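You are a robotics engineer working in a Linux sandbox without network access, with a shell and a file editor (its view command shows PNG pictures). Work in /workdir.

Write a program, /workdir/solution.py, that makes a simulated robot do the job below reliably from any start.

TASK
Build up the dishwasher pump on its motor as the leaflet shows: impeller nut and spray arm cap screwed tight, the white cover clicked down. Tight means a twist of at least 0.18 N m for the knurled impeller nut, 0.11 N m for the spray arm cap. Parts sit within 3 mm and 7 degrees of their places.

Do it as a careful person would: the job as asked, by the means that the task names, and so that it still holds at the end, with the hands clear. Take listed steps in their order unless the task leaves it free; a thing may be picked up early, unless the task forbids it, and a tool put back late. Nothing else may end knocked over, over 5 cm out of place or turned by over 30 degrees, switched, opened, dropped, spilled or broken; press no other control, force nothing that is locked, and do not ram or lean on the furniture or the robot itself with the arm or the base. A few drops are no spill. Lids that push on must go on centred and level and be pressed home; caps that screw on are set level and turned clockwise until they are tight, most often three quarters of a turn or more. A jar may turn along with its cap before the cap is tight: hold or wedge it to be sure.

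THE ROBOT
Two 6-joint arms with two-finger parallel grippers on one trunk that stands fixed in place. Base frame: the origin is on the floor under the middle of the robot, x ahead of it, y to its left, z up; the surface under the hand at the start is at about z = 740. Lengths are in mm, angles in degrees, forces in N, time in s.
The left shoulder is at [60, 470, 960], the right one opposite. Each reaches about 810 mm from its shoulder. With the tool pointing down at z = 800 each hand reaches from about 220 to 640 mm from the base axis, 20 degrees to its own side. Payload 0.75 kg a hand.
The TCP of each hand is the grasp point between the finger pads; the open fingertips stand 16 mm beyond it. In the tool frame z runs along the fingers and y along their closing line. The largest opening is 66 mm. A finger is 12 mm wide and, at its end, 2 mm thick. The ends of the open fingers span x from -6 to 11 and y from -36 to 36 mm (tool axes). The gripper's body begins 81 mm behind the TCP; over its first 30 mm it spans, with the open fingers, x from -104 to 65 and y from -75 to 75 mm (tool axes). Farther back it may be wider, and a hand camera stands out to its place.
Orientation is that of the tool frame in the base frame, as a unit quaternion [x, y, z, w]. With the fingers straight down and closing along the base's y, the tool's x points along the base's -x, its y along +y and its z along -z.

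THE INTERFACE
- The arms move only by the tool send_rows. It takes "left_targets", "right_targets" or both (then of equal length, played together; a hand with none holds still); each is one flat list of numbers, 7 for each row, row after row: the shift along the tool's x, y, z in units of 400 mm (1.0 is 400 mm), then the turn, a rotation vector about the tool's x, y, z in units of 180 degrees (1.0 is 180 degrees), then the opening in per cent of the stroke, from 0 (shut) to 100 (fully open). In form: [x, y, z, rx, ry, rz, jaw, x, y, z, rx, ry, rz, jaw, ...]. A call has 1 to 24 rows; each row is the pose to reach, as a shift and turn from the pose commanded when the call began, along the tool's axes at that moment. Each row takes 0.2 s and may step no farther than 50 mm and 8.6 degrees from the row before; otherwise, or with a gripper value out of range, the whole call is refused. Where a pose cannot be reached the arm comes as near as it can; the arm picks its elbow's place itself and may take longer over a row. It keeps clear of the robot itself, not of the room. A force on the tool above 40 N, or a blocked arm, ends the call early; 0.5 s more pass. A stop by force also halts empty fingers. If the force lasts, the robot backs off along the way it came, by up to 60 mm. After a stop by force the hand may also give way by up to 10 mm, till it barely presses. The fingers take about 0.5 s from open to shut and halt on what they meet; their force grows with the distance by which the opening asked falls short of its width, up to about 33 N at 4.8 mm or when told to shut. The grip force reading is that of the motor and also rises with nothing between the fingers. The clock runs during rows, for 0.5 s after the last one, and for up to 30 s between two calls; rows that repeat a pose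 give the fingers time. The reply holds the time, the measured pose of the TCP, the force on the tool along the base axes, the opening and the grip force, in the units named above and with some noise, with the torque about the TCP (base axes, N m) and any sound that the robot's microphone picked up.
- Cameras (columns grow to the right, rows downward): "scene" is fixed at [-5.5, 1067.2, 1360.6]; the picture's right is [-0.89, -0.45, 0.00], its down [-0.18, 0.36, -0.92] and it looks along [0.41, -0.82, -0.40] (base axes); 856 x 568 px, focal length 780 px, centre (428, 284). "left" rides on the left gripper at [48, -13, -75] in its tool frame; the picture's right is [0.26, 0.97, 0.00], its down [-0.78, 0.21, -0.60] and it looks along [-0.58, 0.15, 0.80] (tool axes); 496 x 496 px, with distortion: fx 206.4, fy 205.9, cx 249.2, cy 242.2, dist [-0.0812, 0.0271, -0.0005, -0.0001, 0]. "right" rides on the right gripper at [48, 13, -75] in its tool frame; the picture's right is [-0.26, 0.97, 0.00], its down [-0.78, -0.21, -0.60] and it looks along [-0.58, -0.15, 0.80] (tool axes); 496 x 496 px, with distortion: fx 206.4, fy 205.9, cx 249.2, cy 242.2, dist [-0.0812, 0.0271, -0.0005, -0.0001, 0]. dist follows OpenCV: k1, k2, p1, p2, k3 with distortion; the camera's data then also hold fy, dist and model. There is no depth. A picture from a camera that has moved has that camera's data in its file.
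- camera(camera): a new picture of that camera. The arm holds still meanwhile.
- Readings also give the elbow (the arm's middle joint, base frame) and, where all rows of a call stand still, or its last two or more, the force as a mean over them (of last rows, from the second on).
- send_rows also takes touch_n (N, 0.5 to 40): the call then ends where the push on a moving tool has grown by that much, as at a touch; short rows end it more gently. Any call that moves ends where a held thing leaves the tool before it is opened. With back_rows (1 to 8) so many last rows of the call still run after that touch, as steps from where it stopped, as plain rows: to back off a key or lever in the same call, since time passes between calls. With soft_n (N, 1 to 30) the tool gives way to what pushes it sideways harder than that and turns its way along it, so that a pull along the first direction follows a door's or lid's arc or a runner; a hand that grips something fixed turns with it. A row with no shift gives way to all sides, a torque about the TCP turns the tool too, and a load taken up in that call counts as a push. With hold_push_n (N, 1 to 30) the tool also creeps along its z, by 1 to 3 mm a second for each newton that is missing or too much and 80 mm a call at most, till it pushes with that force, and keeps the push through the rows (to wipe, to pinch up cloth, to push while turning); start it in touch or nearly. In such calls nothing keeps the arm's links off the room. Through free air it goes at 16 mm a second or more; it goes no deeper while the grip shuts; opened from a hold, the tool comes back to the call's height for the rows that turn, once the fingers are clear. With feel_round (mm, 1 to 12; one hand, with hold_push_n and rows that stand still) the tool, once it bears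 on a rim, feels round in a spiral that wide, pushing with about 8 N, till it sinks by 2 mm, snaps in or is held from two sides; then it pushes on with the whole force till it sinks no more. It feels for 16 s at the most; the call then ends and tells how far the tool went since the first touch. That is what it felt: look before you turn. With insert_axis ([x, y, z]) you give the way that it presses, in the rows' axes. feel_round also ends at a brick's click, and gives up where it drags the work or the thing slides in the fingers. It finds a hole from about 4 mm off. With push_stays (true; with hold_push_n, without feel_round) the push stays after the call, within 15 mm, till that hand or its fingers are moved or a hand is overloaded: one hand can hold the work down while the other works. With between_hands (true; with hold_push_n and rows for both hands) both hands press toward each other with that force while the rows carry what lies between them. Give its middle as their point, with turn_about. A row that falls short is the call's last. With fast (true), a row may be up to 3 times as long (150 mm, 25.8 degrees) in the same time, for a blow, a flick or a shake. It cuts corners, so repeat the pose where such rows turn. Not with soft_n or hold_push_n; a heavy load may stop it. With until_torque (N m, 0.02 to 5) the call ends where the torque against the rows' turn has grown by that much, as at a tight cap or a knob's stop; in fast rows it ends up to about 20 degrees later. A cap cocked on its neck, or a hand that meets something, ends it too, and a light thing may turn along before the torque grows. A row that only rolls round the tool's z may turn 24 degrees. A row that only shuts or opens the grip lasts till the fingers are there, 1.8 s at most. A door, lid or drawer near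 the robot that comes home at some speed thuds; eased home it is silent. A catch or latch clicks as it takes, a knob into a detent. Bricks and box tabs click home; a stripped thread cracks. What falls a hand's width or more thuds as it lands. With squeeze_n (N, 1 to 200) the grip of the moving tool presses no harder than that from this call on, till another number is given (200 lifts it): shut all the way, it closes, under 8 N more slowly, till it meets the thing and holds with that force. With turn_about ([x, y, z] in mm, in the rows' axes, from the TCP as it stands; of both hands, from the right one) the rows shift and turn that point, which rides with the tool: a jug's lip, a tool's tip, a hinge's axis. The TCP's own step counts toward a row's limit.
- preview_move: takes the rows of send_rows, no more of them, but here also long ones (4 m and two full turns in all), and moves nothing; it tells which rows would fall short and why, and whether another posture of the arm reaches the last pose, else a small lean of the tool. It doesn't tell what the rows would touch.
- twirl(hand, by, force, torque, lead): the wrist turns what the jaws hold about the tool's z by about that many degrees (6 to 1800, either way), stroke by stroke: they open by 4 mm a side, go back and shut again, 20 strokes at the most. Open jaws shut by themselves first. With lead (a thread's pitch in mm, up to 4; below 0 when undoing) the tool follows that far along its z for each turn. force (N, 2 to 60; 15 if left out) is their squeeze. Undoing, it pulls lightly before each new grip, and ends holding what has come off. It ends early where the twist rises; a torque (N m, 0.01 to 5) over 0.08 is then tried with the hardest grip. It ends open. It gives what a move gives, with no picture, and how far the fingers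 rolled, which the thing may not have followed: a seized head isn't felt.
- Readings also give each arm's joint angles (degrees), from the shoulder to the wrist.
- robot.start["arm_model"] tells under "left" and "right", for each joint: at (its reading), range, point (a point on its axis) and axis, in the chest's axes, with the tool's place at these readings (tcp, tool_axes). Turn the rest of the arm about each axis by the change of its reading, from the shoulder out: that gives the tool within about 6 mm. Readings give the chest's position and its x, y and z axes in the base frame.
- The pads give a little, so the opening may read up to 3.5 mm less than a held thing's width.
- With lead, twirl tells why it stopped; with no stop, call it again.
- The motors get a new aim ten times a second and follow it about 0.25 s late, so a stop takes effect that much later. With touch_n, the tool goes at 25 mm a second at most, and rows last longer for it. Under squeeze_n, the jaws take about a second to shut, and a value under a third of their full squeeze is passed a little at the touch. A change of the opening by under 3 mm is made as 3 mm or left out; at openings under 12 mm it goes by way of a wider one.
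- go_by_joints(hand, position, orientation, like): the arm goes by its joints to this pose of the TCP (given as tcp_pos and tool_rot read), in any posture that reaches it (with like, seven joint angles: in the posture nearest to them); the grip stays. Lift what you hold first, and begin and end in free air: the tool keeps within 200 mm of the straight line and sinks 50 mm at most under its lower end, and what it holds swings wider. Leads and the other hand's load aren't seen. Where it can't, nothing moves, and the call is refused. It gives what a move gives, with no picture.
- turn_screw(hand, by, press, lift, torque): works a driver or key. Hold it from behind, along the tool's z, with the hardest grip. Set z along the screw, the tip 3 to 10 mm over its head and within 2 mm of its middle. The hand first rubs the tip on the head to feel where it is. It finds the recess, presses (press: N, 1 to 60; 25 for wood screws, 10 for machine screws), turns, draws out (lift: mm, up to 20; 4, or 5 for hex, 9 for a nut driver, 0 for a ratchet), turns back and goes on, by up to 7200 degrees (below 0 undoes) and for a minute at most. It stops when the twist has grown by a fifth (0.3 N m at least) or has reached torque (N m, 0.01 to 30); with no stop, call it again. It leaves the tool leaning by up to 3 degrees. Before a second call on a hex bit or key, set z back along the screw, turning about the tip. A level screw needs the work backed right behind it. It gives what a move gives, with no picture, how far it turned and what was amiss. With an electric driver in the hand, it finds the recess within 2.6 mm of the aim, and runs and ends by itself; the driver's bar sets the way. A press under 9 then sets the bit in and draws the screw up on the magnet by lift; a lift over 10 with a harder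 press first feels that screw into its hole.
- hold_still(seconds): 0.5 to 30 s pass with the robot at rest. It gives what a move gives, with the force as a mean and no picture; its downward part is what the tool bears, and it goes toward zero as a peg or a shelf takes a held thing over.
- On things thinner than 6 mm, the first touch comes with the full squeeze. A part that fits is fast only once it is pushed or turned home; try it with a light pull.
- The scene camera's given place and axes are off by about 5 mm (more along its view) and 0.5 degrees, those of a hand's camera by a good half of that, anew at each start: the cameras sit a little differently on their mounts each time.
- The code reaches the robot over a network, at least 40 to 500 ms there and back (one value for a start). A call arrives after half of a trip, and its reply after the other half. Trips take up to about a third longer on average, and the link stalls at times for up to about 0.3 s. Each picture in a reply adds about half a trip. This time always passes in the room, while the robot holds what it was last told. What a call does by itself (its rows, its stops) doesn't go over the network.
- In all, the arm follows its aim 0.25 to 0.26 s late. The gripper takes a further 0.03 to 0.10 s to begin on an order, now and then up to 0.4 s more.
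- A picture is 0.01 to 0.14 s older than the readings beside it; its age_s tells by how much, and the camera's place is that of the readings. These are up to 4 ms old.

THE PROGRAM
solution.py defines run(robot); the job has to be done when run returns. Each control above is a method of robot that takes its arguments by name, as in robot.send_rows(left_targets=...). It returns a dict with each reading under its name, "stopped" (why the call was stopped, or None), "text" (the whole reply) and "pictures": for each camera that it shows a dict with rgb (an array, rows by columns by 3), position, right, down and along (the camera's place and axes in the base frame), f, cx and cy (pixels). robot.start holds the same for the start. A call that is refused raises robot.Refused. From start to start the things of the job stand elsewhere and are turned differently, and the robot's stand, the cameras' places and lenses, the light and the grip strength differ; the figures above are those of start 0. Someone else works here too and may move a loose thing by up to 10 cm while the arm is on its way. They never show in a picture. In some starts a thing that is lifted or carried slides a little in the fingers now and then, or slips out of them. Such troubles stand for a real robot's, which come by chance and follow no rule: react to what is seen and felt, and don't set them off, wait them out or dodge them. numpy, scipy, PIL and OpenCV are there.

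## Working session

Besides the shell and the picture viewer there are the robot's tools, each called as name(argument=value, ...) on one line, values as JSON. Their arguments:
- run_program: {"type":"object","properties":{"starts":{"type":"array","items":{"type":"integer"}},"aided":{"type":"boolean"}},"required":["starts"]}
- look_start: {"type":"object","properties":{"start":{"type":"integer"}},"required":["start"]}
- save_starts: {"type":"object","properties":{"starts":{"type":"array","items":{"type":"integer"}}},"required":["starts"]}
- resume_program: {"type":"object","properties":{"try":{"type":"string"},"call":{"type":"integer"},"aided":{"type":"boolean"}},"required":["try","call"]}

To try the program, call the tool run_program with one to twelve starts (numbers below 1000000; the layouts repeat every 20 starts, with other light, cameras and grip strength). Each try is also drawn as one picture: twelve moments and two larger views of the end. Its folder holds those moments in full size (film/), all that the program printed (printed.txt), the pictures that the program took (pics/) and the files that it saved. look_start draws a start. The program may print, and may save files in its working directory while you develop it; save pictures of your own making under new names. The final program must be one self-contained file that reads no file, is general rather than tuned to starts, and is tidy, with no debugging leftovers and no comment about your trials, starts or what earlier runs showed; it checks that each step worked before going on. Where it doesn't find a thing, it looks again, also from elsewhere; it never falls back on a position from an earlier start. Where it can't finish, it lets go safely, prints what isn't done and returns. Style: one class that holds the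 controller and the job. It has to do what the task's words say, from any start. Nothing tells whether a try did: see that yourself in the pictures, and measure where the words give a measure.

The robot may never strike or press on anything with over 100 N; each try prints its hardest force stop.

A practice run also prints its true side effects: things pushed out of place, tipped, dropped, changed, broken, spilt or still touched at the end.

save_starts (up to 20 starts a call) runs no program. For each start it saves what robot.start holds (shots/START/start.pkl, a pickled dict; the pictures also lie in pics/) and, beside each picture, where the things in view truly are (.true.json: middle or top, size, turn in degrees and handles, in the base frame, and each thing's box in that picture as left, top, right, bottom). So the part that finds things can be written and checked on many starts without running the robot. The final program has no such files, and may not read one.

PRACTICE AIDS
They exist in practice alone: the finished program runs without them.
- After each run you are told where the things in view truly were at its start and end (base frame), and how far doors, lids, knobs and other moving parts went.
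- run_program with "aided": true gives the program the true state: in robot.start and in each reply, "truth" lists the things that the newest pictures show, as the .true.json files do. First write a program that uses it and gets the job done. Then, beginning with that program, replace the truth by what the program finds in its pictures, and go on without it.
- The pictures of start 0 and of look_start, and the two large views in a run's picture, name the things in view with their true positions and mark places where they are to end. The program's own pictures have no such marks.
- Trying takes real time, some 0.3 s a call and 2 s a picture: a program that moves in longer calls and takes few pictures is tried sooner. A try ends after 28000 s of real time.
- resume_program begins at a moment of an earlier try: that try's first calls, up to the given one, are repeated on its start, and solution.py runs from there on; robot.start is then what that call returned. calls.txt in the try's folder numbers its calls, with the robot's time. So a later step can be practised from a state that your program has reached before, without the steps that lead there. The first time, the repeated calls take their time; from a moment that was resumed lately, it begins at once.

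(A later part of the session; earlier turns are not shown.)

```bash
cd /workdir && cat src/a_head.py src/b_model.py
```

```text
"""Builds up the dishwasher pump on its motor.

Every part is round, so it is found and measured by fitting its circles to the
edges in the hand cameras' pictures.  One Kalman filter holds the poses of the
parts together with the errors of both arms, so each picture also calibrates
the arm that took it.  Lengths are in mm, angles in degrees, forces in N.
"""
import itertools
import re
from types import SimpleNamespace as Record

import cv2
import numpy as np
from scipy.spatial.transform import Rotation

UP = np.array([0., 0., 1.])
HANDS = ('left', 'right')

# The arms.
SIDE = {'left': 1, 'right': -1}
SHOULDER = {hand: np.array([60., 470. * SIDE[hand], 960.]) for hand in HANDS}
LINKS = np.array([[0, 0, 0], [59.5, 0, 300], [0, 0, 300], [0, 0, 0], [0, 0, 199.75], [0, 0, 0]])
JOINT_AXES = (2, 1, 1, 2, 1, 2)
REACH = 588                     # shoulder to wrist, with the elbow still a little bent
# How far a command must lead each joint to move it backward and forward against friction.
LEAD = np.array([[-.17, -.3, -.88, -.17, -.22, -.15], [.17, .55, .1, .17, .2, .15]])
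LEAD_PER_MM = np.outer([-.00467, -.00172], np.eye(6)[1])        # grows with the wrist's reach
LEAST_STEP = np.array([.04, .08, .1, .1, .1, .2])               # a joint rests through smaller ones
LEARNING = np.array([.2, .5, .2, .15, .15, .1])                 # how fast the leads adapt
# Spread of an arm's errors: joint zeros, shift and tilt of its base, play at the tool.
ARM_SPREAD = np.array([1, 1, 1, 3.5, 2, 2, 4, 4, 3, .5, .5, .2, .2, .2, .6, .6, .6])

# One finger in the tool frame with the jaws shut: its sharp edges and its bulk.
FINGER_EDGES = (((-1, .01, 15.3), (4, -.09, 16.1), 5),
                ((-19.13, 4.93, -34), (-2.39, .27, 13), 30),
                ((8.95, 4.35, 12), (13.57, 13.37, -10), 25))
FINGER_HULLS = (((8, 0, 16.8), (8, 2.4, 16.8), (-1.7, 0, 15.1), (-1.7, 2.4, 15.1),
                 (-23, 6, -45), (-23, 45, -45), (17, 5, -27), (17.3, 20.5, -27)),
                tuple((x, y, z) for y in (5.5, 45) for x, z in (
                    (17, -25), (27, -30), (32, -40), (28, -52), (-22, -45), (-30, -70), (10, -70))))
BODY = np.array([(x, y, -81) for x in np.linspace(-104, 65, 15) for y in np.linspace(-75, 75, 13)])
STROKE = 66.

TABLE, TRAY = 740., 744.
SEEN = .28                      # least fit of an outline at which a thing counts as seen
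CLEARLY_SEEN = .42              # the same, where it is not known to be

# The things, measured from the middle of their foot.
#   tubes    solid rings (inner radius, outer radius, bottom, top)
#   circles  sharp edges (radius, height); a negative radius is the edge of a hollow
#   walls    upright outlines (radius, bottom, top)
#   face     a circle on a plain upper face, and the colour there
SHAPES = {
    'motor': Record(
        tubes=((0, 62, 0, 42), (0, 69.8, 42, 46.5), (67, 69.8, 46.5, 56), (34.2, 37.7, 46.5, 70.2),
               (0, 5, 46.5, 111), (0, 3.8, 111, 123)),
        circles=((69.8, 56), (-67, 56), (37.7, 70.2), (-34.2, 70.2), (3.8, 123)),
        walls=(), face=(52, 46.5), colour='black'),
    'seal': Record(
        tubes=((5.45, 14, 1.2, 8.6),), circles=((14, 9), (14.1, 1.2), (-5.45, 8.5)),
        walls=((14.1, 1, 9),), face=(9.7, 9), colour='black'),
    'green impeller': Record(
        tubes=((5.3, 28.8, 0, 2), (5.3, 9.3, 2, 28.7)),
        circles=((29, 2.2), (9.4, 28.7), (-5.2, 28.8)),
        walls=(), face=(20, 3), colour='green'),
    'plate': Record(
        tubes=((10.7, 46, 0, 3), (38, 40.5, 3, 8.6), (10.7, 16.7, 3, 12.4)),
        circles=((46, 3.2), (-38, 8.7), (16.7, 12.3), (-10.7, 12.7)),
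        walls=(), face=(28, 3), colour='pale'),
    'washer': Record(
        tubes=((5.6, 10.6, .8, 7.7),), circles=((10.6, 8), (10.9, .8), (-6, 7.8)),
        walls=((10.7, 1, 8),), face=(8.3, 8), colour='yellow'),
    'blue impeller': Record(
        tubes=((5.3, 30, 0, 1.5), (5.3, 9.3, 1.5, 20)),
        circles=((30.1, 1.5), (9.3, 20), (-5.25, 20)),
        walls=(), face=(20, 3), colour='blue'),
    'nut': Record(
        tubes=((4.3, 12.5, .7, 11.4),), circles=((12.5, 12), (12.7, .7), (-4.25, 11.3)),
        walls=((12.5, 1, 12),), face=(8.5, 12), colour='pale'),
    'filter': Record(
        tubes=((61.5, 65.3, 0, 45),), circles=((65.3, 45), (-61.5, 45), (65.3, 0), (-61.5, 0)),
        walls=(), face=(63.3, 45), colour='pale'),
    'cover': Record(
        tubes=((0, 46.2, 0, 50), (0, 44.9, 50, 55), (8.5, 12, 55, 101.2)),
        circles=((44.9, 55), (46.3, 0), (12, 101.6), (-8.5, 101)),
        walls=((46.2, 0, 50), (12.2, 64, 100)), face=(32, 56), colour='pale'),
    'ring': Record(
        tubes=((13.3, 19.9, 1.2, 7.7),), circles=((19.8, 8), (20.1, 1.3), (-13.3, 7.5), (-13.2, 1.2)),
        walls=((20, 1, 8),), face=(16.6, 8), colour='red'),
    'spray arm': Record(
        tubes=((13.3, 24.7, .9, 17.2),), circles=((24.7, 17.8), (-13.2, 17), (-13.3, .9)),
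        walls=(), face=(19, 18), colour='pale'),
    'cap': Record(
        tubes=((0, 19.6, 2, 15), (0, 16.9, 15, 22)), circles=((16.9, 22), (19.7, 2)),
        walls=((19.7, 2, 15),), face=(10, 23), colour='black'),
}
SHAPES['lower ring'] = SHAPES['upper ring'] = SHAPES.pop('ring')
BLADE_EDGE = np.linspace((32, 17, 13), (140, 11, 13), 28)       # of the spray arm
BLADE_HEADING = 15              # set down like this, the blades stay clear of both trays

# The parts in the leaflet's order.
#   width, grip   how wide the part is between the pads, and the fingertips' height over its foot
#   onto, mouth   what it goes over, and the height at which it begins to
#   let_go, seat  heights of its foot when the fingers open, and when it is in place
PARTS = {name: Record(**dict(zip(('hand', 'width', 'grip', 'squeeze', 'onto', 'mouth', 'let_go', 'seat'), row)))
         for name, *row in (
             ('seal', 'left', 28, 1, 10, 'motor', 123, 62, 46),
             ('green impeller', 'left', 19, 17, 20, 'motor', 123, 60, 55),
             ('plate', 'left', 33.5, 5, 20, 'motor', 84, 73, 70),
             ('washer', 'left', 22, .5, 20, 'motor', 123, 88, 84),
             ('blue impeller', 'left', 18.5, 13, 20, 'motor', 123, 96, 92),
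             ('nut', 'left', 25.5, 2, 20, 'motor', 123, 118.5, 112),
             ('filter', 'left', 3.8, 29, 20, 'motor', 56, 47.5, 46),
             ('cover', 'right', 24.5, 62, 30, 'motor', 86, 77.5, 74),
             ('lower ring', 'right', 40, .5, 20, 'cover', 176, 137, 133),
             ('spray arm', 'right', 50, 4, 25, 'cover', 176, 144, 141),
             ('upper ring', 'right', 40, .5, 20, 'cover', 176, 162, 159),
             ('cap', 'right', 39.5, 4, 20, 'cover', 177, 173.5, 167))}
# How a threaded part is run down and how it is tightened: the squeezes that take hold of it, and the
# twist (N m) that ends a stroke.  The cap is taken softly, as a side force pulls the cover off its catch.
THREADS = {'nut': (((200,), .21), ((200,), .21)),
           'cap': (((3,), .07), ((6, 200), .16))}

# The corners of the part of the table on which the motor and each hand's parts can be.
REGIONS = {'motor': ((230, -230), (730, 230)), 'left': ((200, -180), (780, 560)), 'right': ((200, -600), (780, 180))}
# Where each hand looks from (x, y to its own side, z, lean), first and when something is missing.
SURVEY = ((380, 140, 960, 0), (540, 130, 980, 15), (560, 380, 980, 0), (380, 400, 960, 0))
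SEARCH = ((300, 250, 980, 0), (470, 260, 960, 0), (580, 250, 960, 15), (420, 30, 990, 15),
          (480, 480, 960, 0))
PARK = (300, 420, 1000, 20)
ATTEMPTS = 7                    # for each part


class Trouble(Exception):
    """A step did not go as it should; lost names a thing whose place is now in doubt."""

    def __init__(self, message, lost=None):
        super().__init__(message)
        self.lost = lost


def radius_of(name):
    return max(tube[1] for tube in SHAPES[name].tubes)


def top_of(name):
    return max(tube[3] for tube in SHAPES[name].tubes)


def turn(vector):
    """Rotation matrix of a rotation vector."""
    return cv2.Rodrigues(np.radians(np.asarray(vector, float)))[0]


def turn_of(matrix):
    """Rotation vector of a rotation matrix."""
    return Rotation.from_matrix(matrix).as_rotvec(degrees=True)


def pointing(heading, lean):
    """Tool axes with the fingers down, their tips leaning out along the heading."""
    return turn([0, 0, heading]) @ turn([0, 180 - lean, 0])


def bearing(hand, place):
    """Heading from a hand's shoulder to a place."""
    away = place - SHOULDER[hand]
    return np.degrees(np.arctan2(away[1], away[0]))


def stretch(hand, place, axes):
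    """Distance from shoulder to wrist with the tool at this pose."""
    return np.linalg.norm(place - axes @ LINKS[4] - SHOULDER[hand])


def least_lean(hand, place, heading=None):
    """How far the tool has to lean to reach a place."""
    heading = bearing(hand, place) if heading is None else heading
    return next((lean for lean in range(60) if stretch(hand, place, pointing(heading, lean)) <= REACH), 60)


def unit(vectors):
    return vectors / (np.linalg.norm(vectors, axis=-1, keepdims=True) + 1e-12)


def circle(radius, height, count):
    angle = np.arange(count) * 2 * np.pi / count
    return np.c_[radius * np.cos(angle), radius * np.sin(angle), np.full(count, height)]


def sample(image, pixels, mode=cv2.INTER_LINEAR):
    """The image at a two-dimensional array of pixel positions."""
    return cv2.remap(image, pixels.astype(np.float32), None, mode)


def edge_field(image):
    """Each pixel's edge direction, as its doubled angle, fading to zero off an edge."""
    gx = cv2.Sobel(image, cv2.CV_32F, 1, 0, scale=1 / 8)
    gy = cv2.Sobel(image, cv2.CV_32F, 0, 1, scale=1 / 8)
    power = (gx * gx + gy * gy).mean(2)
    field = np.dstack([(gx * gx - gy * gy).mean(2), 2 * (gx * gy).mean(2)])
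    return field / (cv2.dilate(power, np.ones((3, 3), np.uint8)) + 2.5)[..., None]


def doubled(normals):
    return np.stack([normals[..., 0] ** 2 - normals[..., 1] ** 2,
                     2 * normals[..., 0] * normals[..., 1]], -1)


def blocked(points, eye, tubes, margin):
    """Whether the tubes, shrunk by the margin, stand between each point and the eye."""
    ray = eye - points
    rise = np.where(np.abs(ray[:, 2]) < 1e-6, 1e-6, ray[:, 2])
    a = (ray[:, :2] ** 2).sum(1) + 1e-12
    b = (points[:, :2] * ray[:, :2]).sum(1)
    c = (points[:, :2] ** 2).sum(1)
    hit = np.zeros(len(points), bool)
    for inner, outer, bottom, top in tubes:
        ends = np.sort(np.clip((np.array([[bottom + margin], [top - margin]]) - points[:, 2]) / rise,
                               0, 1), 0)
        along = np.vstack([ends, np.clip(-b / a, *ends)])
        radius = np.sqrt(np.maximum(a * along ** 2 + 2 * b * along + c, 0))
        hit |= ((ends[1] > ends[0]) & (radius[2] < outer - margin)
                & (radius[:2].max(0) > (inner + margin if inner else -1)))
    return hit


def behind_blades(points, eye):
    """Whether the spray arm's blades stand between each point and the eye."""
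    share = (BLADE_EDGE[0, 2] - points[:, 2]) / (eye[2] - points[:, 2] + 1e-9)
    out, aside, _ = np.abs(points + share[:, None] * (eye - points)).T
    return (share > 0) & (share < 1) & (out > 16) & (out < 150) & (aside < 22 - out / 18)


class PumpBuilder:
    """The robot's controller and the job."""

    def __init__(self, robot):
        self.robot = robot
        self.reply = robot.start
        # The belief: a block of errors for each arm, then place and tilt of each thing.
        sizes = [(hand, len(ARM_SPREAD)) for hand in HANDS] + [(name, 5) for name in SHAPES]
        ends = np.cumsum([size for _, size in sizes])
        self.slot = {key: np.arange(end - size, end) for (key, size), end in zip(sizes, ends)}
        self.state = np.zeros(ends[-1])
        self.cov = np.eye(ends[-1])
        self.support = {}           # what carries each known thing: 'table', 'motor' or a hand
        self.attitude = {}          # of a held thing, in the tool frame
        self.spots = {}             # where each part was last seen lying
        self.stand = np.zeros(3)    # where the motor was brought to
        self.blade = 0              # heading of the spray arm
        self.done = []              # the parts that are in place
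        self.clicked = False        # whether the cover is heard to be home
        self.arms = {}
        for hand in HANDS:
            self.forget(hand, 0, ARM_SPREAD)
            place, axes = self.reading(hand)
            lens_place, lens_axes = self.lens_reading(robot.start['pictures'][hand])
            mount = (axes.T @ (lens_place - place), axes.T @ lens_axes)
            self.arms[hand] = Record(given_mount=mount, mount=mount, jaw=100., last_view=None,
                                     trim=np.zeros((2, 6)), joints=self.joints(hand, place, axes))

    # ------------------------------------------------------------------ kinematics

    @staticmethod
    def chain(hand, joints):
        """Tool pose at these joint angles, and its derivative (shift, then turn)."""
        place, axes, hinges, pivots = SHOULDER[hand], np.eye(3), [], []
        for angle, axis, link in zip(joints, JOINT_AXES, LINKS):
            hinges.append(axes[:, axis])
            pivots.append(place)
            axes = axes @ turn(np.eye(3)[axis] * angle)
            place = place + axes @ link
        return place, axes, np.c_[np.radians(np.cross(hinges, place - np.array(pivots))), hinges].T

    def solve(self, forward, hand, place, axes, joints, calm=0):
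        """Joint angles near the given ones at which forward() gives the pose.

        calm keeps the forearm from rolling far where the wrist is nearly straight.
        """
        weight, calm = np.array([1, 1, 1, 3, 3, 3]), calm * np.eye(6)[3]
        for _ in range(8):
            at, frame = forward(hand, joints)[:2]
            slope = self.chain(hand, joints)[2] * weight[:, None]
            miss = np.r_[place - at, turn_of(axes @ frame.T)] * weight
            step = np.linalg.solve(slope.T @ slope + np.diag(calm + .05), slope.T @ miss - calm * joints)
            joints = joints + step / max(1, np.abs(step).max() / 20)
            if np.abs(step).max() < .005:
                break
        return joints

    def reading(self, hand):
        return (np.array(self.reply[hand + '_tcp_pos'], float),
                Rotation.from_quat(self.reply[hand + '_tool_rot']).as_matrix())

    @staticmethod
    def lens_reading(picture):
        left, _, right = np.linalg.svd(np.c_[picture['right'], picture['down'], picture['along']])
        return np.array(picture['position'], float), left @ right

    def joints(self, hand, place, axes):
        """The arm's angles as read, refined by the more finely read pose."""
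        sign = -SIDE[hand]
        read = np.delete(self.reply[hand + '_joint angles'], 2) * [sign, 1, 1, sign, 1, sign]
        return self.solve(self.chain, hand, place, axes, read)

    def tool(self, hand, joints=None, state=None):
        """Where the tool truly is when its joints read like this."""
        error = (self.state if state is None else state)[self.slot[hand]]
        joints = self.arms[hand].joints if joints is None else joints
        place, axes, _ = self.chain(hand, joints + error[:6])
        base = turn([error[9], error[10], 0])
        place = SHOULDER[hand] + error[6:9] + base @ (place - SHOULDER[hand])
        axes = base @ axes
        return place + axes @ error[14:17], axes @ turn(error[11:14])

    # ------------------------------------------------------------------ belief

    def forget(self, key, value, spread):
        """Starts a block of the belief afresh."""
        slot = self.slot[key]
        self.state[slot] = value
        self.cov[slot, :] = self.cov[:, slot] = 0
        self.cov[slot, slot] = np.square(spread)

    def loosen(self, key, spread):
        self.cov[self.slot[key], self.slot[key]] += np.square(spread)

    def pose(self, name, state=None):
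        """Middle of a thing's foot, and its axes."""
        state = self.state if state is None else state
        own = state[self.slot[name]]
        place, axes, support = own[:3], turn([own[3], own[4], 0]), self.support[name]
        if support in HANDS:
            origin, frame = self.tool(support, state=state)
            frame = frame @ self.attitude[name]
            return origin + frame @ place, frame @ axes
        if name == 'spray arm':
            axes = axes @ turn([0, 0, self.blade])
        return place + (state[self.slot['motor']][:3] if support == 'motor' else 0), axes

    def foot(self, name):
        return self.pose(name)[0]

    def on_motor(self):
        return [name for name in PARTS if self.support.get(name) == 'motor']

    def landmark(self, name):
        """What shows best where a thing is: the motor is hidden once the filter is on."""
        return 'filter' if name == 'motor' and 'filter' in self.on_motor() else name

    def lay(self, name, place, spread):
        """Notes a thing as standing loose near this place.

        At first the parts lie on the trays; later one may be on the table as well.
        """
        self.support[name] = 'table'
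        slack = (.01, .1) if name == 'motor' else (3, 1) if self.spots else (1.2, .1)
        self.forget(name, [place[0], place[1], TABLE if name == 'motor' else TRAY, 0, 0],
                    [spread, spread, slack[0], slack[1], slack[1]])

    def set_on_motor(self, name, height):
        self.support[name] = 'motor'
        self.forget(name, [0, 0, height, 0, 0], [.5, .5, .5, .3, .3])
```

```bash
cd /workdir && cat src/c_vision.py
```

```text
    # ------------------------------------------------------------------ pictures

    def view_of(self, hand, picture):
        """Prepares a hand camera's picture; its camera data are the arm's newest reading."""
        arm = self.arms[hand]
        place, axes = self.lens_reading(picture)
        axes = axes @ arm.given_mount[1].T
        place = place - axes @ arm.given_mount[0]
        arm.joints = self.joints(hand, place, axes)
        image = cv2.GaussianBlur(picture['rgb'].astype(np.float32), (0, 0), .7)
        view = Record(hand=hand, joints=arm.joints, image=image, field=edge_field(image),
                      gap=self.reply[hand + '_finger_gap'],
                      matrix=np.array([[picture['f'], 0, picture['cx']],
                                       [0, picture.get('fy', picture['f']), picture['cy']], [0, 0, 1]]),
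                      dist=np.array(picture.get('dist', np.zeros(5)), float))
        view.clear = self.clear_of_fingers(view)
        return view

    def lens(self, view, state=None):
        place, axes = self.tool(view.hand, view.joints, state)
        offset, frame = self.arms[view.hand].mount
        return place + axes @ offset, axes @ frame

    @staticmethod
    def project(view, points):
        """Pixels of points given in the camera's frame."""
        k1, k2, p1, p2, _ = view.dist
        depth = np.maximum(points[..., 2], .3 * np.hypot(points[..., 0], points[..., 1]) + 1e-6)
        x, y = points[..., 0] / depth, points[..., 1] / depth
        square = x * x + y * y
        gain = 1 + k1 * square + k2 * square ** 2
        bent = np.stack([x * gain + 2 * p1 * x * y + p2 * (square + 2 * x * x),
                         y * gain + 2 * p2 * x * y + p1 * (square + 2 * y * y)], -1)
        return bent * view.matrix.diagonal()[:2] + view.matrix[:2, 2]

    def trace(self, view, points, tangents):
        """Edge points in the picture: their pixels and normals, and how they move (in all, and
        along the normals) per mm of shift and degree of turn about the camera's axes."""
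        pixels = self.project(view, points)
        shift = np.stack([self.project(view, points + step) - pixels for step in np.eye(3) * .01], -1) * 100
        along = unit(np.einsum('nij,nj->ni', shift, tangents))
        normals = np.c_[-along[:, 1], along[:, 0]]
        motion = np.dstack([shift, np.radians(np.cross(points[:, None], shift))])
        return Record(pixels=pixels, normals=normals, motion=motion,
                      slope=np.einsum('ni,nij->nj', normals, motion))

    def clear_of_fingers(self, view):
        """Mask of the pixels that the gripper leaves free."""
        offset, frame = self.arms[view.hand].mount
        mask = np.ones(view.image.shape[:2], np.uint8)
        share = np.linspace(0, 1, 12)[:, None, None, None]
        for side, hull in itertools.product((-1, 1), FINGER_HULLS):
            corners = ((np.array(hull) + [0, view.gap / 2, 0]) * [1, side, 1] - offset) @ frame
            points = (corners[:, None] * share + corners * (1 - share)).reshape(-1, 3)
            points = points[points[:, 2] > .45 * np.hypot(points[:, 0], points[:, 1])]
            if len(points) > 2:
                outline = cv2.convexHull(self.project(view, points).round().astype(np.int32))
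                cv2.fillConvexPoly(mask, outline, 0)
        mask[int(.87 * len(mask)):] = 0
        return cv2.erode(mask, np.ones((7, 7), np.uint8), borderValue=0)

    @staticmethod
    def find_edges(view, drawn, window, falling=False):
        """Distance along each normal to the nearest clear edge, and a weight for it."""
        pixels, normals = drawn.pixels, drawn.normals
        steps = np.arange(-window - 1, window + 1.1, .5)
        line = pixels[:, None] + steps[:, None] * normals[:, None]
        across = np.c_[-normals[:, 1], normals[:, 0]][:, None]
        profile = sum(sample(view.image, line + k * across, cv2.INTER_CUBIC) for k in (-1, 0, 1)) / 3
        change = profile[:, 2:] - profile[:, :-2]
        strength = -change.mean(2) if falling else np.sqrt((change ** 2).mean(2))
        before, here, after = strength[:, :-2], strength[:, 1:-1], strength[:, 2:]
        steps = steps[2:-2]
        peaks = np.where((here >= before) & (here > after) & (here > 1.5), here, 0)
        best = np.argmax(np.sqrt(peaks) * np.exp(-(steps / window) ** 2), 1)
        before, here, after, peak = (a[np.arange(len(best)), best] for a in (before, here, after, peaks))
        offset = steps[best] + .25 * np.clip((before - after) / (before - 2 * here + after - 1e-6), -1, 1)
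        return offset, np.minimum(peak / 8, 1) / (1 + (offset / (.35 * window)) ** 2)

    def calibrate_mount(self, views):
        """Finds how a camera sits on its hand from the outlines of the open fingers."""
        arm = self.arms[views[0].hand]
        offset, frame = arm.given_mount

        def outline(view, offset, frame):
            points, tangents = [], []
            for side, (start, end, count) in itertools.product((-1, 1), FINGER_EDGES):
                line = (np.linspace(start, end, count) + [0, view.gap / 2, 0]) * [1, side, 1]
                points.append(line)
                tangents.append(np.gradient(line, axis=0) * side)
            return (np.vstack(points) - offset) @ frame, np.vstack(tangents) @ frame

        shifts = np.array(list(itertools.product(*(np.arange(-n, n + .1, .8) for n in (10, 8, 14)))))
        contrast = 0
        for view in views[-2:]:
            points, tangents = outline(view, offset, frame)
            normals = self.trace(view, points, tangents).normals
            pixels = self.project(view, points + shifts[:, None])
            grey = np.log(view.image.mean(2) + 30)
            step = sample(grey, pixels - 2 * normals) - sample(grey, pixels + 2 * normals)
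            contrast = contrast + np.clip(step, -.2, .6).mean(1)
        error = np.r_[shifts[contrast.argmax()], 0, 0, 0]
        prior = np.diag(1 / np.square([3, 3, 3, .3, .3, .3]))
        for window in (4, 3, 2, 1.5, 1.5, None):
            axes = frame @ turn(-error[3:])
            arm.mount = (offset - axes @ error[:3], axes)
            if window:
                info, pull = prior.copy(), -prior @ error
                for view in views:
                    drawn = self.trace(view, *outline(view, *arm.mount))
                    miss, weight = self.find_edges(view, drawn, window, falling=True)
                    info += 3 * drawn.slope.T @ (drawn.slope * weight[:, None])
                    pull += 3 * drawn.slope.T @ (miss * weight)
                error = error + np.linalg.solve(info, pull)
        for view in views:
            view.clear = self.clear_of_fingers(view)

    # ------------------------------------------------------------------ measuring

    def outline(self, view, name):
        """The edge points of a thing that the camera should see, in the thing's frame."""
        shape = SHAPES[name]
        lens_place, lens_axes = self.lens(view)
        place, axes = self.pose(name)
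        eye = (lens_place - place) @ axes
        points, tangents = [], []
        for radius, height in shape.circles:
            size = abs(radius) * view.matrix[0, 0] / np.linalg.norm(eye - height * UP)
            ring = circle(abs(radius), height, int(np.clip(2.5 * size, 16, 140)))
            points.append(ring)
            tangents.append(np.cross(UP, ring) / radius)
        aside = np.hypot(*eye[:2])
        for (radius, bottom, top), side in itertools.product(shape.walls, (-1, 1)):
            count = int(.4 * (top - bottom) * view.matrix[0, 0] * aside / np.sum((eye - top * UP) ** 2))
            if aside > 1.2 * radius and count:
                angle = np.arctan2(eye[1], eye[0]) + side * np.arccos(radius / aside)
                heights = bottom + (top - bottom) * (np.arange(count) + .5) / count
                points.append(radius * np.array([np.cos(angle), np.sin(angle), 0]) + heights[:, None] * UP)
                tangents.append(np.tile(side * UP, (count, 1)))
        points, tangents = np.vstack(points), np.vstack(tangents)
        facing = ~blocked(points, eye, shape.tubes, .25)
        points, tangents = points[facing], tangents[facing]
        world = place + points @ axes.T
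        seen = sample(view.clear, self.project(view, (world - lens_place) @ lens_axes)[None],
                      cv2.INTER_NEAREST)[0] > 0
        for other in self.support:
            if other != name and seen.any():
                origin, frame = self.pose(other)
                sight = (world - origin) @ frame, (lens_place - origin) @ frame
                seen &= ~blocked(*sight, SHAPES[other].tubes, .2)
                if other == 'spray arm':
                    seen &= ~behind_blades(*sight)
        return Record(points=points[seen], tangents=tangents[seen], share=seen.mean())

    def draw(self, view, name, outline):
        (lens_place, lens_axes), (place, axes) = self.lens(view), self.pose(name)
        frame = lens_axes.T @ axes
        return self.trace(view, outline.points @ frame.T + (place - lens_place) @ lens_axes,
                          outline.tangents @ frame.T)

    @staticmethod
    def agreement(view, pixels, normals):
        """How well the picture's edges run along each outline, from 0 to 1."""
        return (sample(view.field, pixels) * doubled(normals)).sum(2).mean(1)

    def match(self, view, drawn, cov, limit):
        """The likely change of pose that best lays an outline on the picture's edges, and its fit.

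        The search covers the three ways in which the outline is least certain, up to limit pixels.
        """
        few = slice(None, None, len(drawn.pixels) // 120 + 1)
        motion = drawn.motion[few]
        root = np.linalg.cholesky(cov + 1e-6 * np.eye(6))
        _, sizes, ways = np.linalg.svd(motion.reshape(-1, 6) @ root / np.sqrt(len(motion)), False)
        spans = np.minimum(2.7 * sizes[:3] + [1, 1, 0], limit)
        pace = max(.6, np.cbrt(np.prod(np.maximum(spans, 1)) / 2000))
        grid = np.stack(np.meshgrid(*(pace * np.arange(-n, n + 1) for n in spans // pace)), -1).reshape(-1, 3)
        far = ((grid / spans) ** 2).sum(1)
        changes = (grid[far <= 1] / sizes[:3]) @ ways[:3] @ root.T
        fits = self.agreement(view, drawn.pixels[few] + np.tensordot(changes, motion, (1, 2)), drawn.normals[few])
        best = np.argmax(fits - .05 * far[far <= 1])
        return changes[best], fits[best]

    def sensitivity(self, view, name):
        """How a thing shifts and turns in the camera's frame with each entry of the state."""
        def relative(state):
            (lens_place, lens_axes), (place, axes) = self.lens(view, state), self.pose(name, state)
            return (place - lens_place) @ lens_axes, lens_axes.T @ axes

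        support = self.support[name]
        keys = {name} if support == view.hand else {name, view.hand, support} - {'table'}
        place, axes = relative(self.state)
        slope = np.zeros((6, len(self.state)))
        for index in np.concatenate([self.slot[key] for key in keys]):
            state = self.state.copy()
            state[index] += .01
            moved, turned = relative(state)
            spin = turned @ axes.T
            spin = (spin - spin.T)[[2, 0, 1], [1, 2, 0]] / 2
            slope[:, index] = 100 * np.r_[moved - place - np.cross(spin, place), np.degrees(spin)]
        return slope

    def measure(self, view, names=None, search=24):
        """Corrects the belief by a picture of these things, or of all that are not in a hand.

        Gives the fit of each one that should be in view.
        """
        arm = self.arms[view.hand]
        if arm.last_view is not view:
            moved = 99 if arm.last_view is None else np.abs(view.joints - arm.last_view.joints).max()
            keep = .9 * np.exp(-moved / 25)
            play = self.slot[view.hand][11:]
            self.state[play] *= keep
            self.cov[play, :] *= keep
            self.cov[:, play] *= keep
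            self.cov[play, play] += (1 - keep ** 2) * ARM_SPREAD[11:] ** 2
            arm.last_view = view
        fits, used = {}, {}
        for name in names or [name for name in self.support if self.support[name] not in HANDS]:
            if np.linalg.norm(self.foot(name) - self.lens(view)[0]) > 480:
                continue
            outline = self.outline(view, name)
            if len(outline.points) < (16 if outline.share > .25 else 50):
                continue
            drawn = self.draw(view, name, outline)
            outline.slope = self.sensitivity(view, name)
            change, fits[name] = self.match(view, drawn, outline.slope @ self.cov @ outline.slope.T, search)
            if fits[name] > SEEN:
                outline.miss = drawn.slope @ change
                used[name] = outline
        start, prior = self.state.copy(), np.linalg.inv(self.cov)
        info = prior
        for window in (None, 3, 2, 1.5, 1.5) if used else ():
            info, pull = prior.copy(), prior @ (start - self.state)
            for name, outline in used.items():
                drawn = self.draw(view, name, outline)
                if window:
                    miss, weight = self.find_edges(view, drawn, window)
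                else:
                    miss, weight = outline.miss, np.full(len(outline.miss), .5)
                weight = weight * min(1, 40 / len(weight)) / .4 ** 2
                # Blur makes a thing look a little larger or smaller; that swelling is solved away.
                slope = np.c_[drawn.slope, np.ones(len(miss)), miss]
                sums = slope.T @ (slope * weight[:, None])
                sums -= np.outer(sums[6], sums[6]) / (sums[6, 6] + 1 / .25 ** 2)
                info += outline.slope.T @ sums[:6, :6] @ outline.slope
                pull += outline.slope.T @ sums[:6, 7]
            self.state = self.state + np.linalg.solve(info, pull)
        self.cov = np.linalg.inv(info)
        for name, outline in used.items():
            fits[name] = self.fit_of(view, name, outline)
        return fits

    def fit_of(self, view, name, outline=None):
        """How well a picture shows a thing just where it is believed to be."""
        outline = outline or self.outline(view, name)
        if len(outline.points) < 16:
            return 0
        drawn = self.draw(view, name, outline)
        return self.agreement(view, drawn.pixels[None], drawn.normals)[0]

    def follow(self, view, name):
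        """Measures a part anew where the picture shows that it has shifted.  Gives its fit."""
        fit = self.fit_of(view, name)
        for slack in (1, 4):
            kept = self.state.copy(), self.cov.copy()
            self.doubt(name, slack)
            better = self.measure(view, [name]).get(name, 0)
            if better > max(fit + .1, SEEN):
                fit = better
            else:
                self.state, self.cov = kept
        return fit

    # ------------------------------------------------------------------ finding

    def colour_fits(self, view, name):
        """Whether the picture has a thing's colour where the thing is believed to be."""
        shape, place = SHAPES[name], self.foot(name)
        lens_place, lens_axes = self.lens(view)
        colours = []
        for ring in (shape.face, (1.3 * radius_of(name) + 8, 0)):
            pixels = self.project(view, (place + circle(*ring, 32) - lens_place) @ lens_axes)[None]
            free = sample(view.clear, pixels, cv2.INTER_NEAREST) > 0
            if not free.any():
                return False
            colours.append(np.median(sample(view.image, pixels)[free], 0) + 1)
        (red, green, blue), light = colours[0], colours[0].sum() / colours[1].sum()
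        grey = colours[0].max() < 1.28 * colours[0].min()
        return {'black': grey and light < .78,
                'pale': grey and light > .95,
                'green': green > 1.1 * max(red, blue),
                'blue': blue > 1.45 * red and blue > 1.2 * green,
                'yellow': blue < .8 * green and .95 * green < red < 1.33 * green and light > .8,
                'red': red > 1.33 * max(green, blue)}[shape.colour]

    def candidates(self, view, name):
        """Places on the table where the picture shows circles like the thing's."""
        low, high = REGIONS[PARTS[name].hand if name in PARTS else name]
        mark = self.landmark(name)
        shape, cell = SHAPES[mark], 1.25
        lens_place, lens_axes = self.lens(view)
        rim = radius_of(name) + 5
        corner = np.array(low) - rim
        size = tuple(((np.array(high) + rim - corner) / cell).astype(int))
        ground = TRAY if name != 'motor' else TABLE if mark == name else TABLE + PARTS[mark].seat
        votes = 0
        for height in {height for _, height in shape.circles}:
            plane = lens_axes.T @ np.c_[[cell, 0, 0], [0, cell, 0], np.r_[corner, ground + height] - lens_place]
            maps = cv2.initUndistortRectifyMap(view.matrix, view.dist, np.linalg.inv(plane), np.eye(3),
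                                               size, cv2.CV_32FC1)
            field = edge_field(cv2.remap(view.image, *maps, cv2.INTER_LINEAR))
            field *= cv2.remap(view.clear, *maps, cv2.INTER_NEAREST)[..., None]
            for radius in (abs(r) / cell for r, z in shape.circles if z == height):
                half = int(radius) + 2
                grid = np.dstack(np.meshgrid(*[np.arange(-half, half + 1.)] * 2))
                band = np.exp(-(np.linalg.norm(grid, axis=2) - radius) ** 2)
                kernel = doubled(unit(grid)) * (band / band.sum() * np.sqrt(radius))[..., None]
                votes = votes + sum(cv2.filter2D(field[..., k], -1, kernel[..., k]) for k in (0, 1))
        peaks = np.argwhere((votes == cv2.dilate(votes, np.ones((9, 9), np.uint8))) & (votes > 0))
        peaks = peaks[np.argsort(-votes[tuple(peaks.T)])]
        places = corner + cell * peaks[:40, ::-1]
        return places[((places > low) & (places < high)).all(1)][:15]

    def find(self, name, views):
        """Searches the pictures for a thing that stands free of the known ones, and measures it."""
        kept = self.state.copy(), self.cov.copy(), dict(self.support)
        taken = [(self.foot(other)[:2], .8 * (radius_of(other) + radius_of(name)))
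                 for other in self.support if other != name and self.support[other] == 'table']
        mark, sightings = self.landmark(name), []
        for view in views:
            for place in self.candidates(view, name):
                if any(np.linalg.norm(place - middle) < least for middle, least in taken):
                    continue
                self.lay(name, place, 40)
                outline = self.outline(view, mark)
                share = outline.share * (1 if mark == name else 2)      # the stack hides half of its landmark
                if len(outline.points) >= 12 and share > .5 and self.colour_fits(view, mark):
                    fit = self.match(view, self.draw(view, mark, outline), np.diag([1, 1, 1, 0, 0, 0]), 2)[1]
                    if fit > SEEN:
                        sightings.append(Record(view=view, place=place, score=(fit - SEEN) * share))
        for sighting in sightings:
            near = [s for s in sightings if np.linalg.norm(s.place - sighting.place) < 30]
            sighting.backing = 2 * sighting.score + sum(
                max([s.score for s in near if s.view is view], default=0) for view in views)
        best = max(sightings, key=lambda sighting: sighting.backing, default=None)
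        if best is None or best.score < .15:
            self.state, self.cov, self.support = kept
            return False
        self.lay(name, best.place, 40)
        self.measure(best.view, [mark], search=3)
        for view in views:
            if view is not best.view:
                self.measure(view, [mark])
        if name == 'spray arm':
            self.find_blades(views)
        return True

    def find_blades(self, views):
        """Finds the direction in which the spray arm lies."""
        points = np.vstack([BLADE_EDGE * [x, y, 1] for x in (-1, 1) for y in (-1, 1)])
        hub, lenses = self.foot('spray arm'), [self.lens(view) for view in views]

        def fit(heading):
            axes, total = turn([0, 0, heading]), 0
            for view, (lens_place, lens_axes) in zip(views, lenses):
                drawn = self.trace(view, (hub + points @ axes.T - lens_place) @ lens_axes,
                                   np.tile(axes[:, 0] @ lens_axes, (len(points), 1)))
                free = sample(view.clear, drawn.pixels[None], cv2.INTER_NEAREST)[0]
                total += self.agreement(view, drawn.pixels[None], drawn.normals * free[:, None])[0]
            return total

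        self.blade = max(bearing(views[0].hand, hub) + np.arange(-90, 90, .5), key=fit)
```

```bash
cd /workdir && cat src/d_motion.py
```

```text
    # ------------------------------------------------------------------ moving

    def call(self, control, **arguments):
        """Runs one control of the robot and takes in its readings.  Gives the reason for a stop."""
        try:
            self.reply = getattr(self.robot, control)(**arguments)
        except self.robot.Refused as refusal:
            raise Trouble(f'a move was refused: {refusal}') from refusal
        self.listen(self.reply)
        for hand, arm in self.arms.items():
            arm.joints = self.joints(hand, *self.reading(hand))
        return self.reply['stopped']

    def listen(self, reply):
        """The cover snaps as it goes home, and pops as it comes off."""
        for sound in re.findall(r'snap|pop', reply['text'].partition('heard')[2]):
            self.clicked = sound == 'snap'

    def drive(self, hand, joints, touching=False):
        """Takes an arm to these angles, leading each joint by its friction.

        What the joints miss by in free air corrects the leads.
        """
        arm, sign = self.arms[hand], -SIDE[hand]
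        place, axes, _ = self.chain(hand, joints)
        reach = np.hypot(*(place - axes @ LINKS[4] - SHOULDER[hand])[:2])
        backward, forward = LEAD + LEAD_PER_MM * reach + arm.trim
        way = np.clip((joints - arm.joints) / LEAST_STEP, -1, 1)
        aim = joints + (forward + backward) / 2 + way * (forward - backward) / 2
        place, axes, _ = self.chain(hand, aim)
        stopped = self.call('go_by_joints', hand=hand, position=place.tolist(),
                            orientation=Rotation.from_matrix(axes).as_quat().tolist(),
                            like=np.insert(aim * [sign, 1, 1, sign, 1, sign], 2, 0).tolist())
        if stopped:
            raise Trouble(stopped)
        if not touching:
            miss = np.clip(joints - arm.joints, -.5, .5) * [way == -1, way == 1]
            arm.trim = np.clip(arm.trim + LEARNING * miss, -.8, .8)

    def relax(self, hand):
        """Lets an arm rest where it has got to, pressing on nothing."""
        self.drive(hand, self.arms[hand].joints)

    def move(self, hand, place, axes, step=120, touching=False):
        """Takes the tool along a straight line to a pose, drawn in wherever that is out of reach."""
        start, frame = self.tool(hand)
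        swing = turn_of(frame.T @ axes)
        count = int(max(np.linalg.norm(place - start) / step, np.linalg.norm(swing) / 30)) + 1
        for share in np.arange(1, count + 1) / count:
            goal = start + share * (place - start), frame @ turn(share * swing)
            while stretch(hand, *goal) > REACH + 9:
                goal[0][:2] += unit(SHOULDER[hand][:2] - goal[0][:2]) / 2
            self.drive(hand, self.solve(self.tool, hand, *goal, self.arms[hand].joints, calm=.06), touching)

    def settle(self, hand, place, axes):
        """Moves to a pose close by, several times if friction keeps the tool from getting there."""
        for _ in range(5):
            self.move(hand, place, axes, touching=True)
            if (np.abs(self.tool(hand)[0] - place) < (.7, .7, 1.5)).all():
                break

    def send(self, hand, rolls, **options):
        """Sends rows that only roll the tool and work its jaws.  Gives the reason for a stop."""
        rows = [float(x) for roll in rolls for x in (0, 0, 0, 0, 0, roll / 180, self.arms[hand].jaw)]
        return self.call('send_rows', **{hand + '_targets': rows}, **options)

    def set_jaws(self, hand, gap, **options):
        jaw = float(np.clip(100 * gap / STROKE, 0, 100))
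        if jaw != self.arms[hand].jaw or options:
            self.relax(hand)
            self.arms[hand].jaw = jaw
            self.send(hand, [0, 0], **options)

    def gap(self, hand):
        return self.reply[hand + '_finger_gap']

    @staticmethod
    def nearest_hand(place):
        return min(HANDS, key=lambda hand: np.linalg.norm(place - SHOULDER[hand]))

    def held(self, hand):
        return next((name for name, support in self.support.items() if support == hand), None)

    def safe_height(self, hand):
        """Height at which the tool, with what it holds, passes over everything."""
        held = self.held(hand)
        hang = max(18, self.tool(hand)[0][2] - self.foot(held)[2] if held else 0)
        tops = [self.foot(name)[2] + top_of(name) for name in self.support if name != held]
        return max(tops + [TABLE + top_of('motor')] + [TABLE + PARTS[n].seat + top_of(n) for n in self.done]) + hang + 24

    def above(self, hand, place, axes):
        """A pose raised to a safe height."""
        return np.r_[place[:2], max(place[2], self.safe_height(hand))], axes

    def rise(self, hand):
        if self.tool(hand)[0][2] < self.safe_height(hand) - 5:
            self.move(hand, *self.above(hand, *self.tool(hand)), step=50)

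    def travel(self, hand, place, axes, step=120):
        """Goes up, across and down to a pose; an empty hand opens wide on the way."""
        self.rise(hand)
        if not self.held(hand):
            self.set_jaws(hand, STROKE)
        if place[2] < self.safe_height(hand) - 5:
            self.move(hand, *self.above(hand, place, axes))
        self.move(hand, place, axes, step=step)

    def station(self, hand, x, y, z, lean):
        place = np.array([x, y * SIDE[hand], z], float)
        self.travel(hand, place, pointing(bearing(hand, place), lean))

    def take_turn(self, hand):
        """Parks the other hand, if it is not parked yet."""
        other = HANDS[hand == 'left']
        if np.linalg.norm(self.tool(other)[0] - np.multiply(PARK[:3], [1, SIDE[other], 1])) > 60:
            self.station(other, *PARK)

    # ------------------------------------------------------------------ looking

    def picture(self, hand):
        reply = self.robot.camera(camera=hand)
        self.listen(reply)
        return self.view_of(hand, reply['pictures'][hand])

    def doubt(self, name, slack):
        """Allows that a thing has shifted by about so many mm, in the ways that it can."""
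        ways = {'table': (1, 1, 0, 0, 0), 'motor': (.15, .15, 1, .7, .7)}.get(self.support[name], (.8, .3, 1, .5, 2))
        self.loosen(name, slack * np.array(ways))

    def check(self, view, name, slack):
        """Makes sure that a picture shows a thing within about so many mm of its believed place."""
        self.doubt(name, slack)
        if self.measure(view).get(self.landmark(name), 0) < SEEN:
            raise Trouble(f'the {name} is not where it was', name)

    def survey(self):
        """Looks over the table with both hands and finds the motor and the parts."""
        for hand in reversed(HANDS):
            views = []
            for station in SURVEY:
                self.station(hand, *station)
                views.append(self.picture(hand))
            self.station(hand, *PARK)
            self.calibrate_mount(views)
            names = [name for name in PARTS if PARTS[name].hand == hand] + ['motor'] * ('motor' not in self.support)
            for name in sorted(names, key=lambda n: (SHAPES[n].colour in ('pale', 'black'), -radius_of(n))):
                self.find(name, views)
            for view in views:
                self.measure(view)
        self.spots = {name: self.foot(name) for name in self.support if name in PARTS}

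    def search_table(self, name, near):
        """Looks for a thing on the table from more and more places.  Gives whether it is found."""
        hand = self.nearest_hand(near) if name == 'motor' else PARTS[name].hand
        x, y = near[0], near[1] * SIDE[hand]
        lean = least_lean(hand, np.r_[near[:2], 980])
        stations = sorted(SURVEY + SEARCH, key=lambda station: np.hypot(station[0] - x, station[1] - y))
        self.take_turn(hand)
        views = []
        for station in [(x, y, 980, lean)] * (lean < 35) + stations:
            self.station(hand, *station)
            views.append(self.picture(hand))
            self.measure(views[-1])
            if self.find(name, views[-3:]):
                return True
        return False

    def search_stack(self, name):
        """Looks for a part at any height on the shaft or tower.  Gives whether it is found."""
        part, hand = PARTS[name], PARTS[name].hand
        place = np.r_[self.foot('motor')[:2], max(TABLE + part.mouth + top_of(name) + 35, self.safe_height(hand))]
        self.take_turn(hand)
        self.travel(hand, place, pointing(bearing(hand, place), least_lean(hand, place)))
        view = self.picture(hand)
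        self.check(view, 'motor', 4)

        def fit(height):
            self.set_on_motor(name, height)
            return self.fit_of(view, name)

        self.set_on_motor(name, max(np.arange(part.seat, part.mouth + 6), key=fit))
        if self.follow(view, name) < CLEARLY_SEEN:
            del self.support[name]
        return name in self.support

    def search(self, name):
        """Finds a thing whose place is in doubt."""
        near = self.foot(name) if name in self.support else self.spots.get(name, np.array([450, 0, TABLE]))
        if name == 'motor':
            found = self.search_table(name, near)
        else:
            self.support.pop(name, None)
            at_motor = np.hypot(*(near - self.foot('motor'))[:2]) < 100
            found = at_motor and self.search_stack(name) or self.search_table(name, near) or self.search_stack(name)
        if not found:
            raise Trouble(f'the {name} is nowhere to be seen', name)
```

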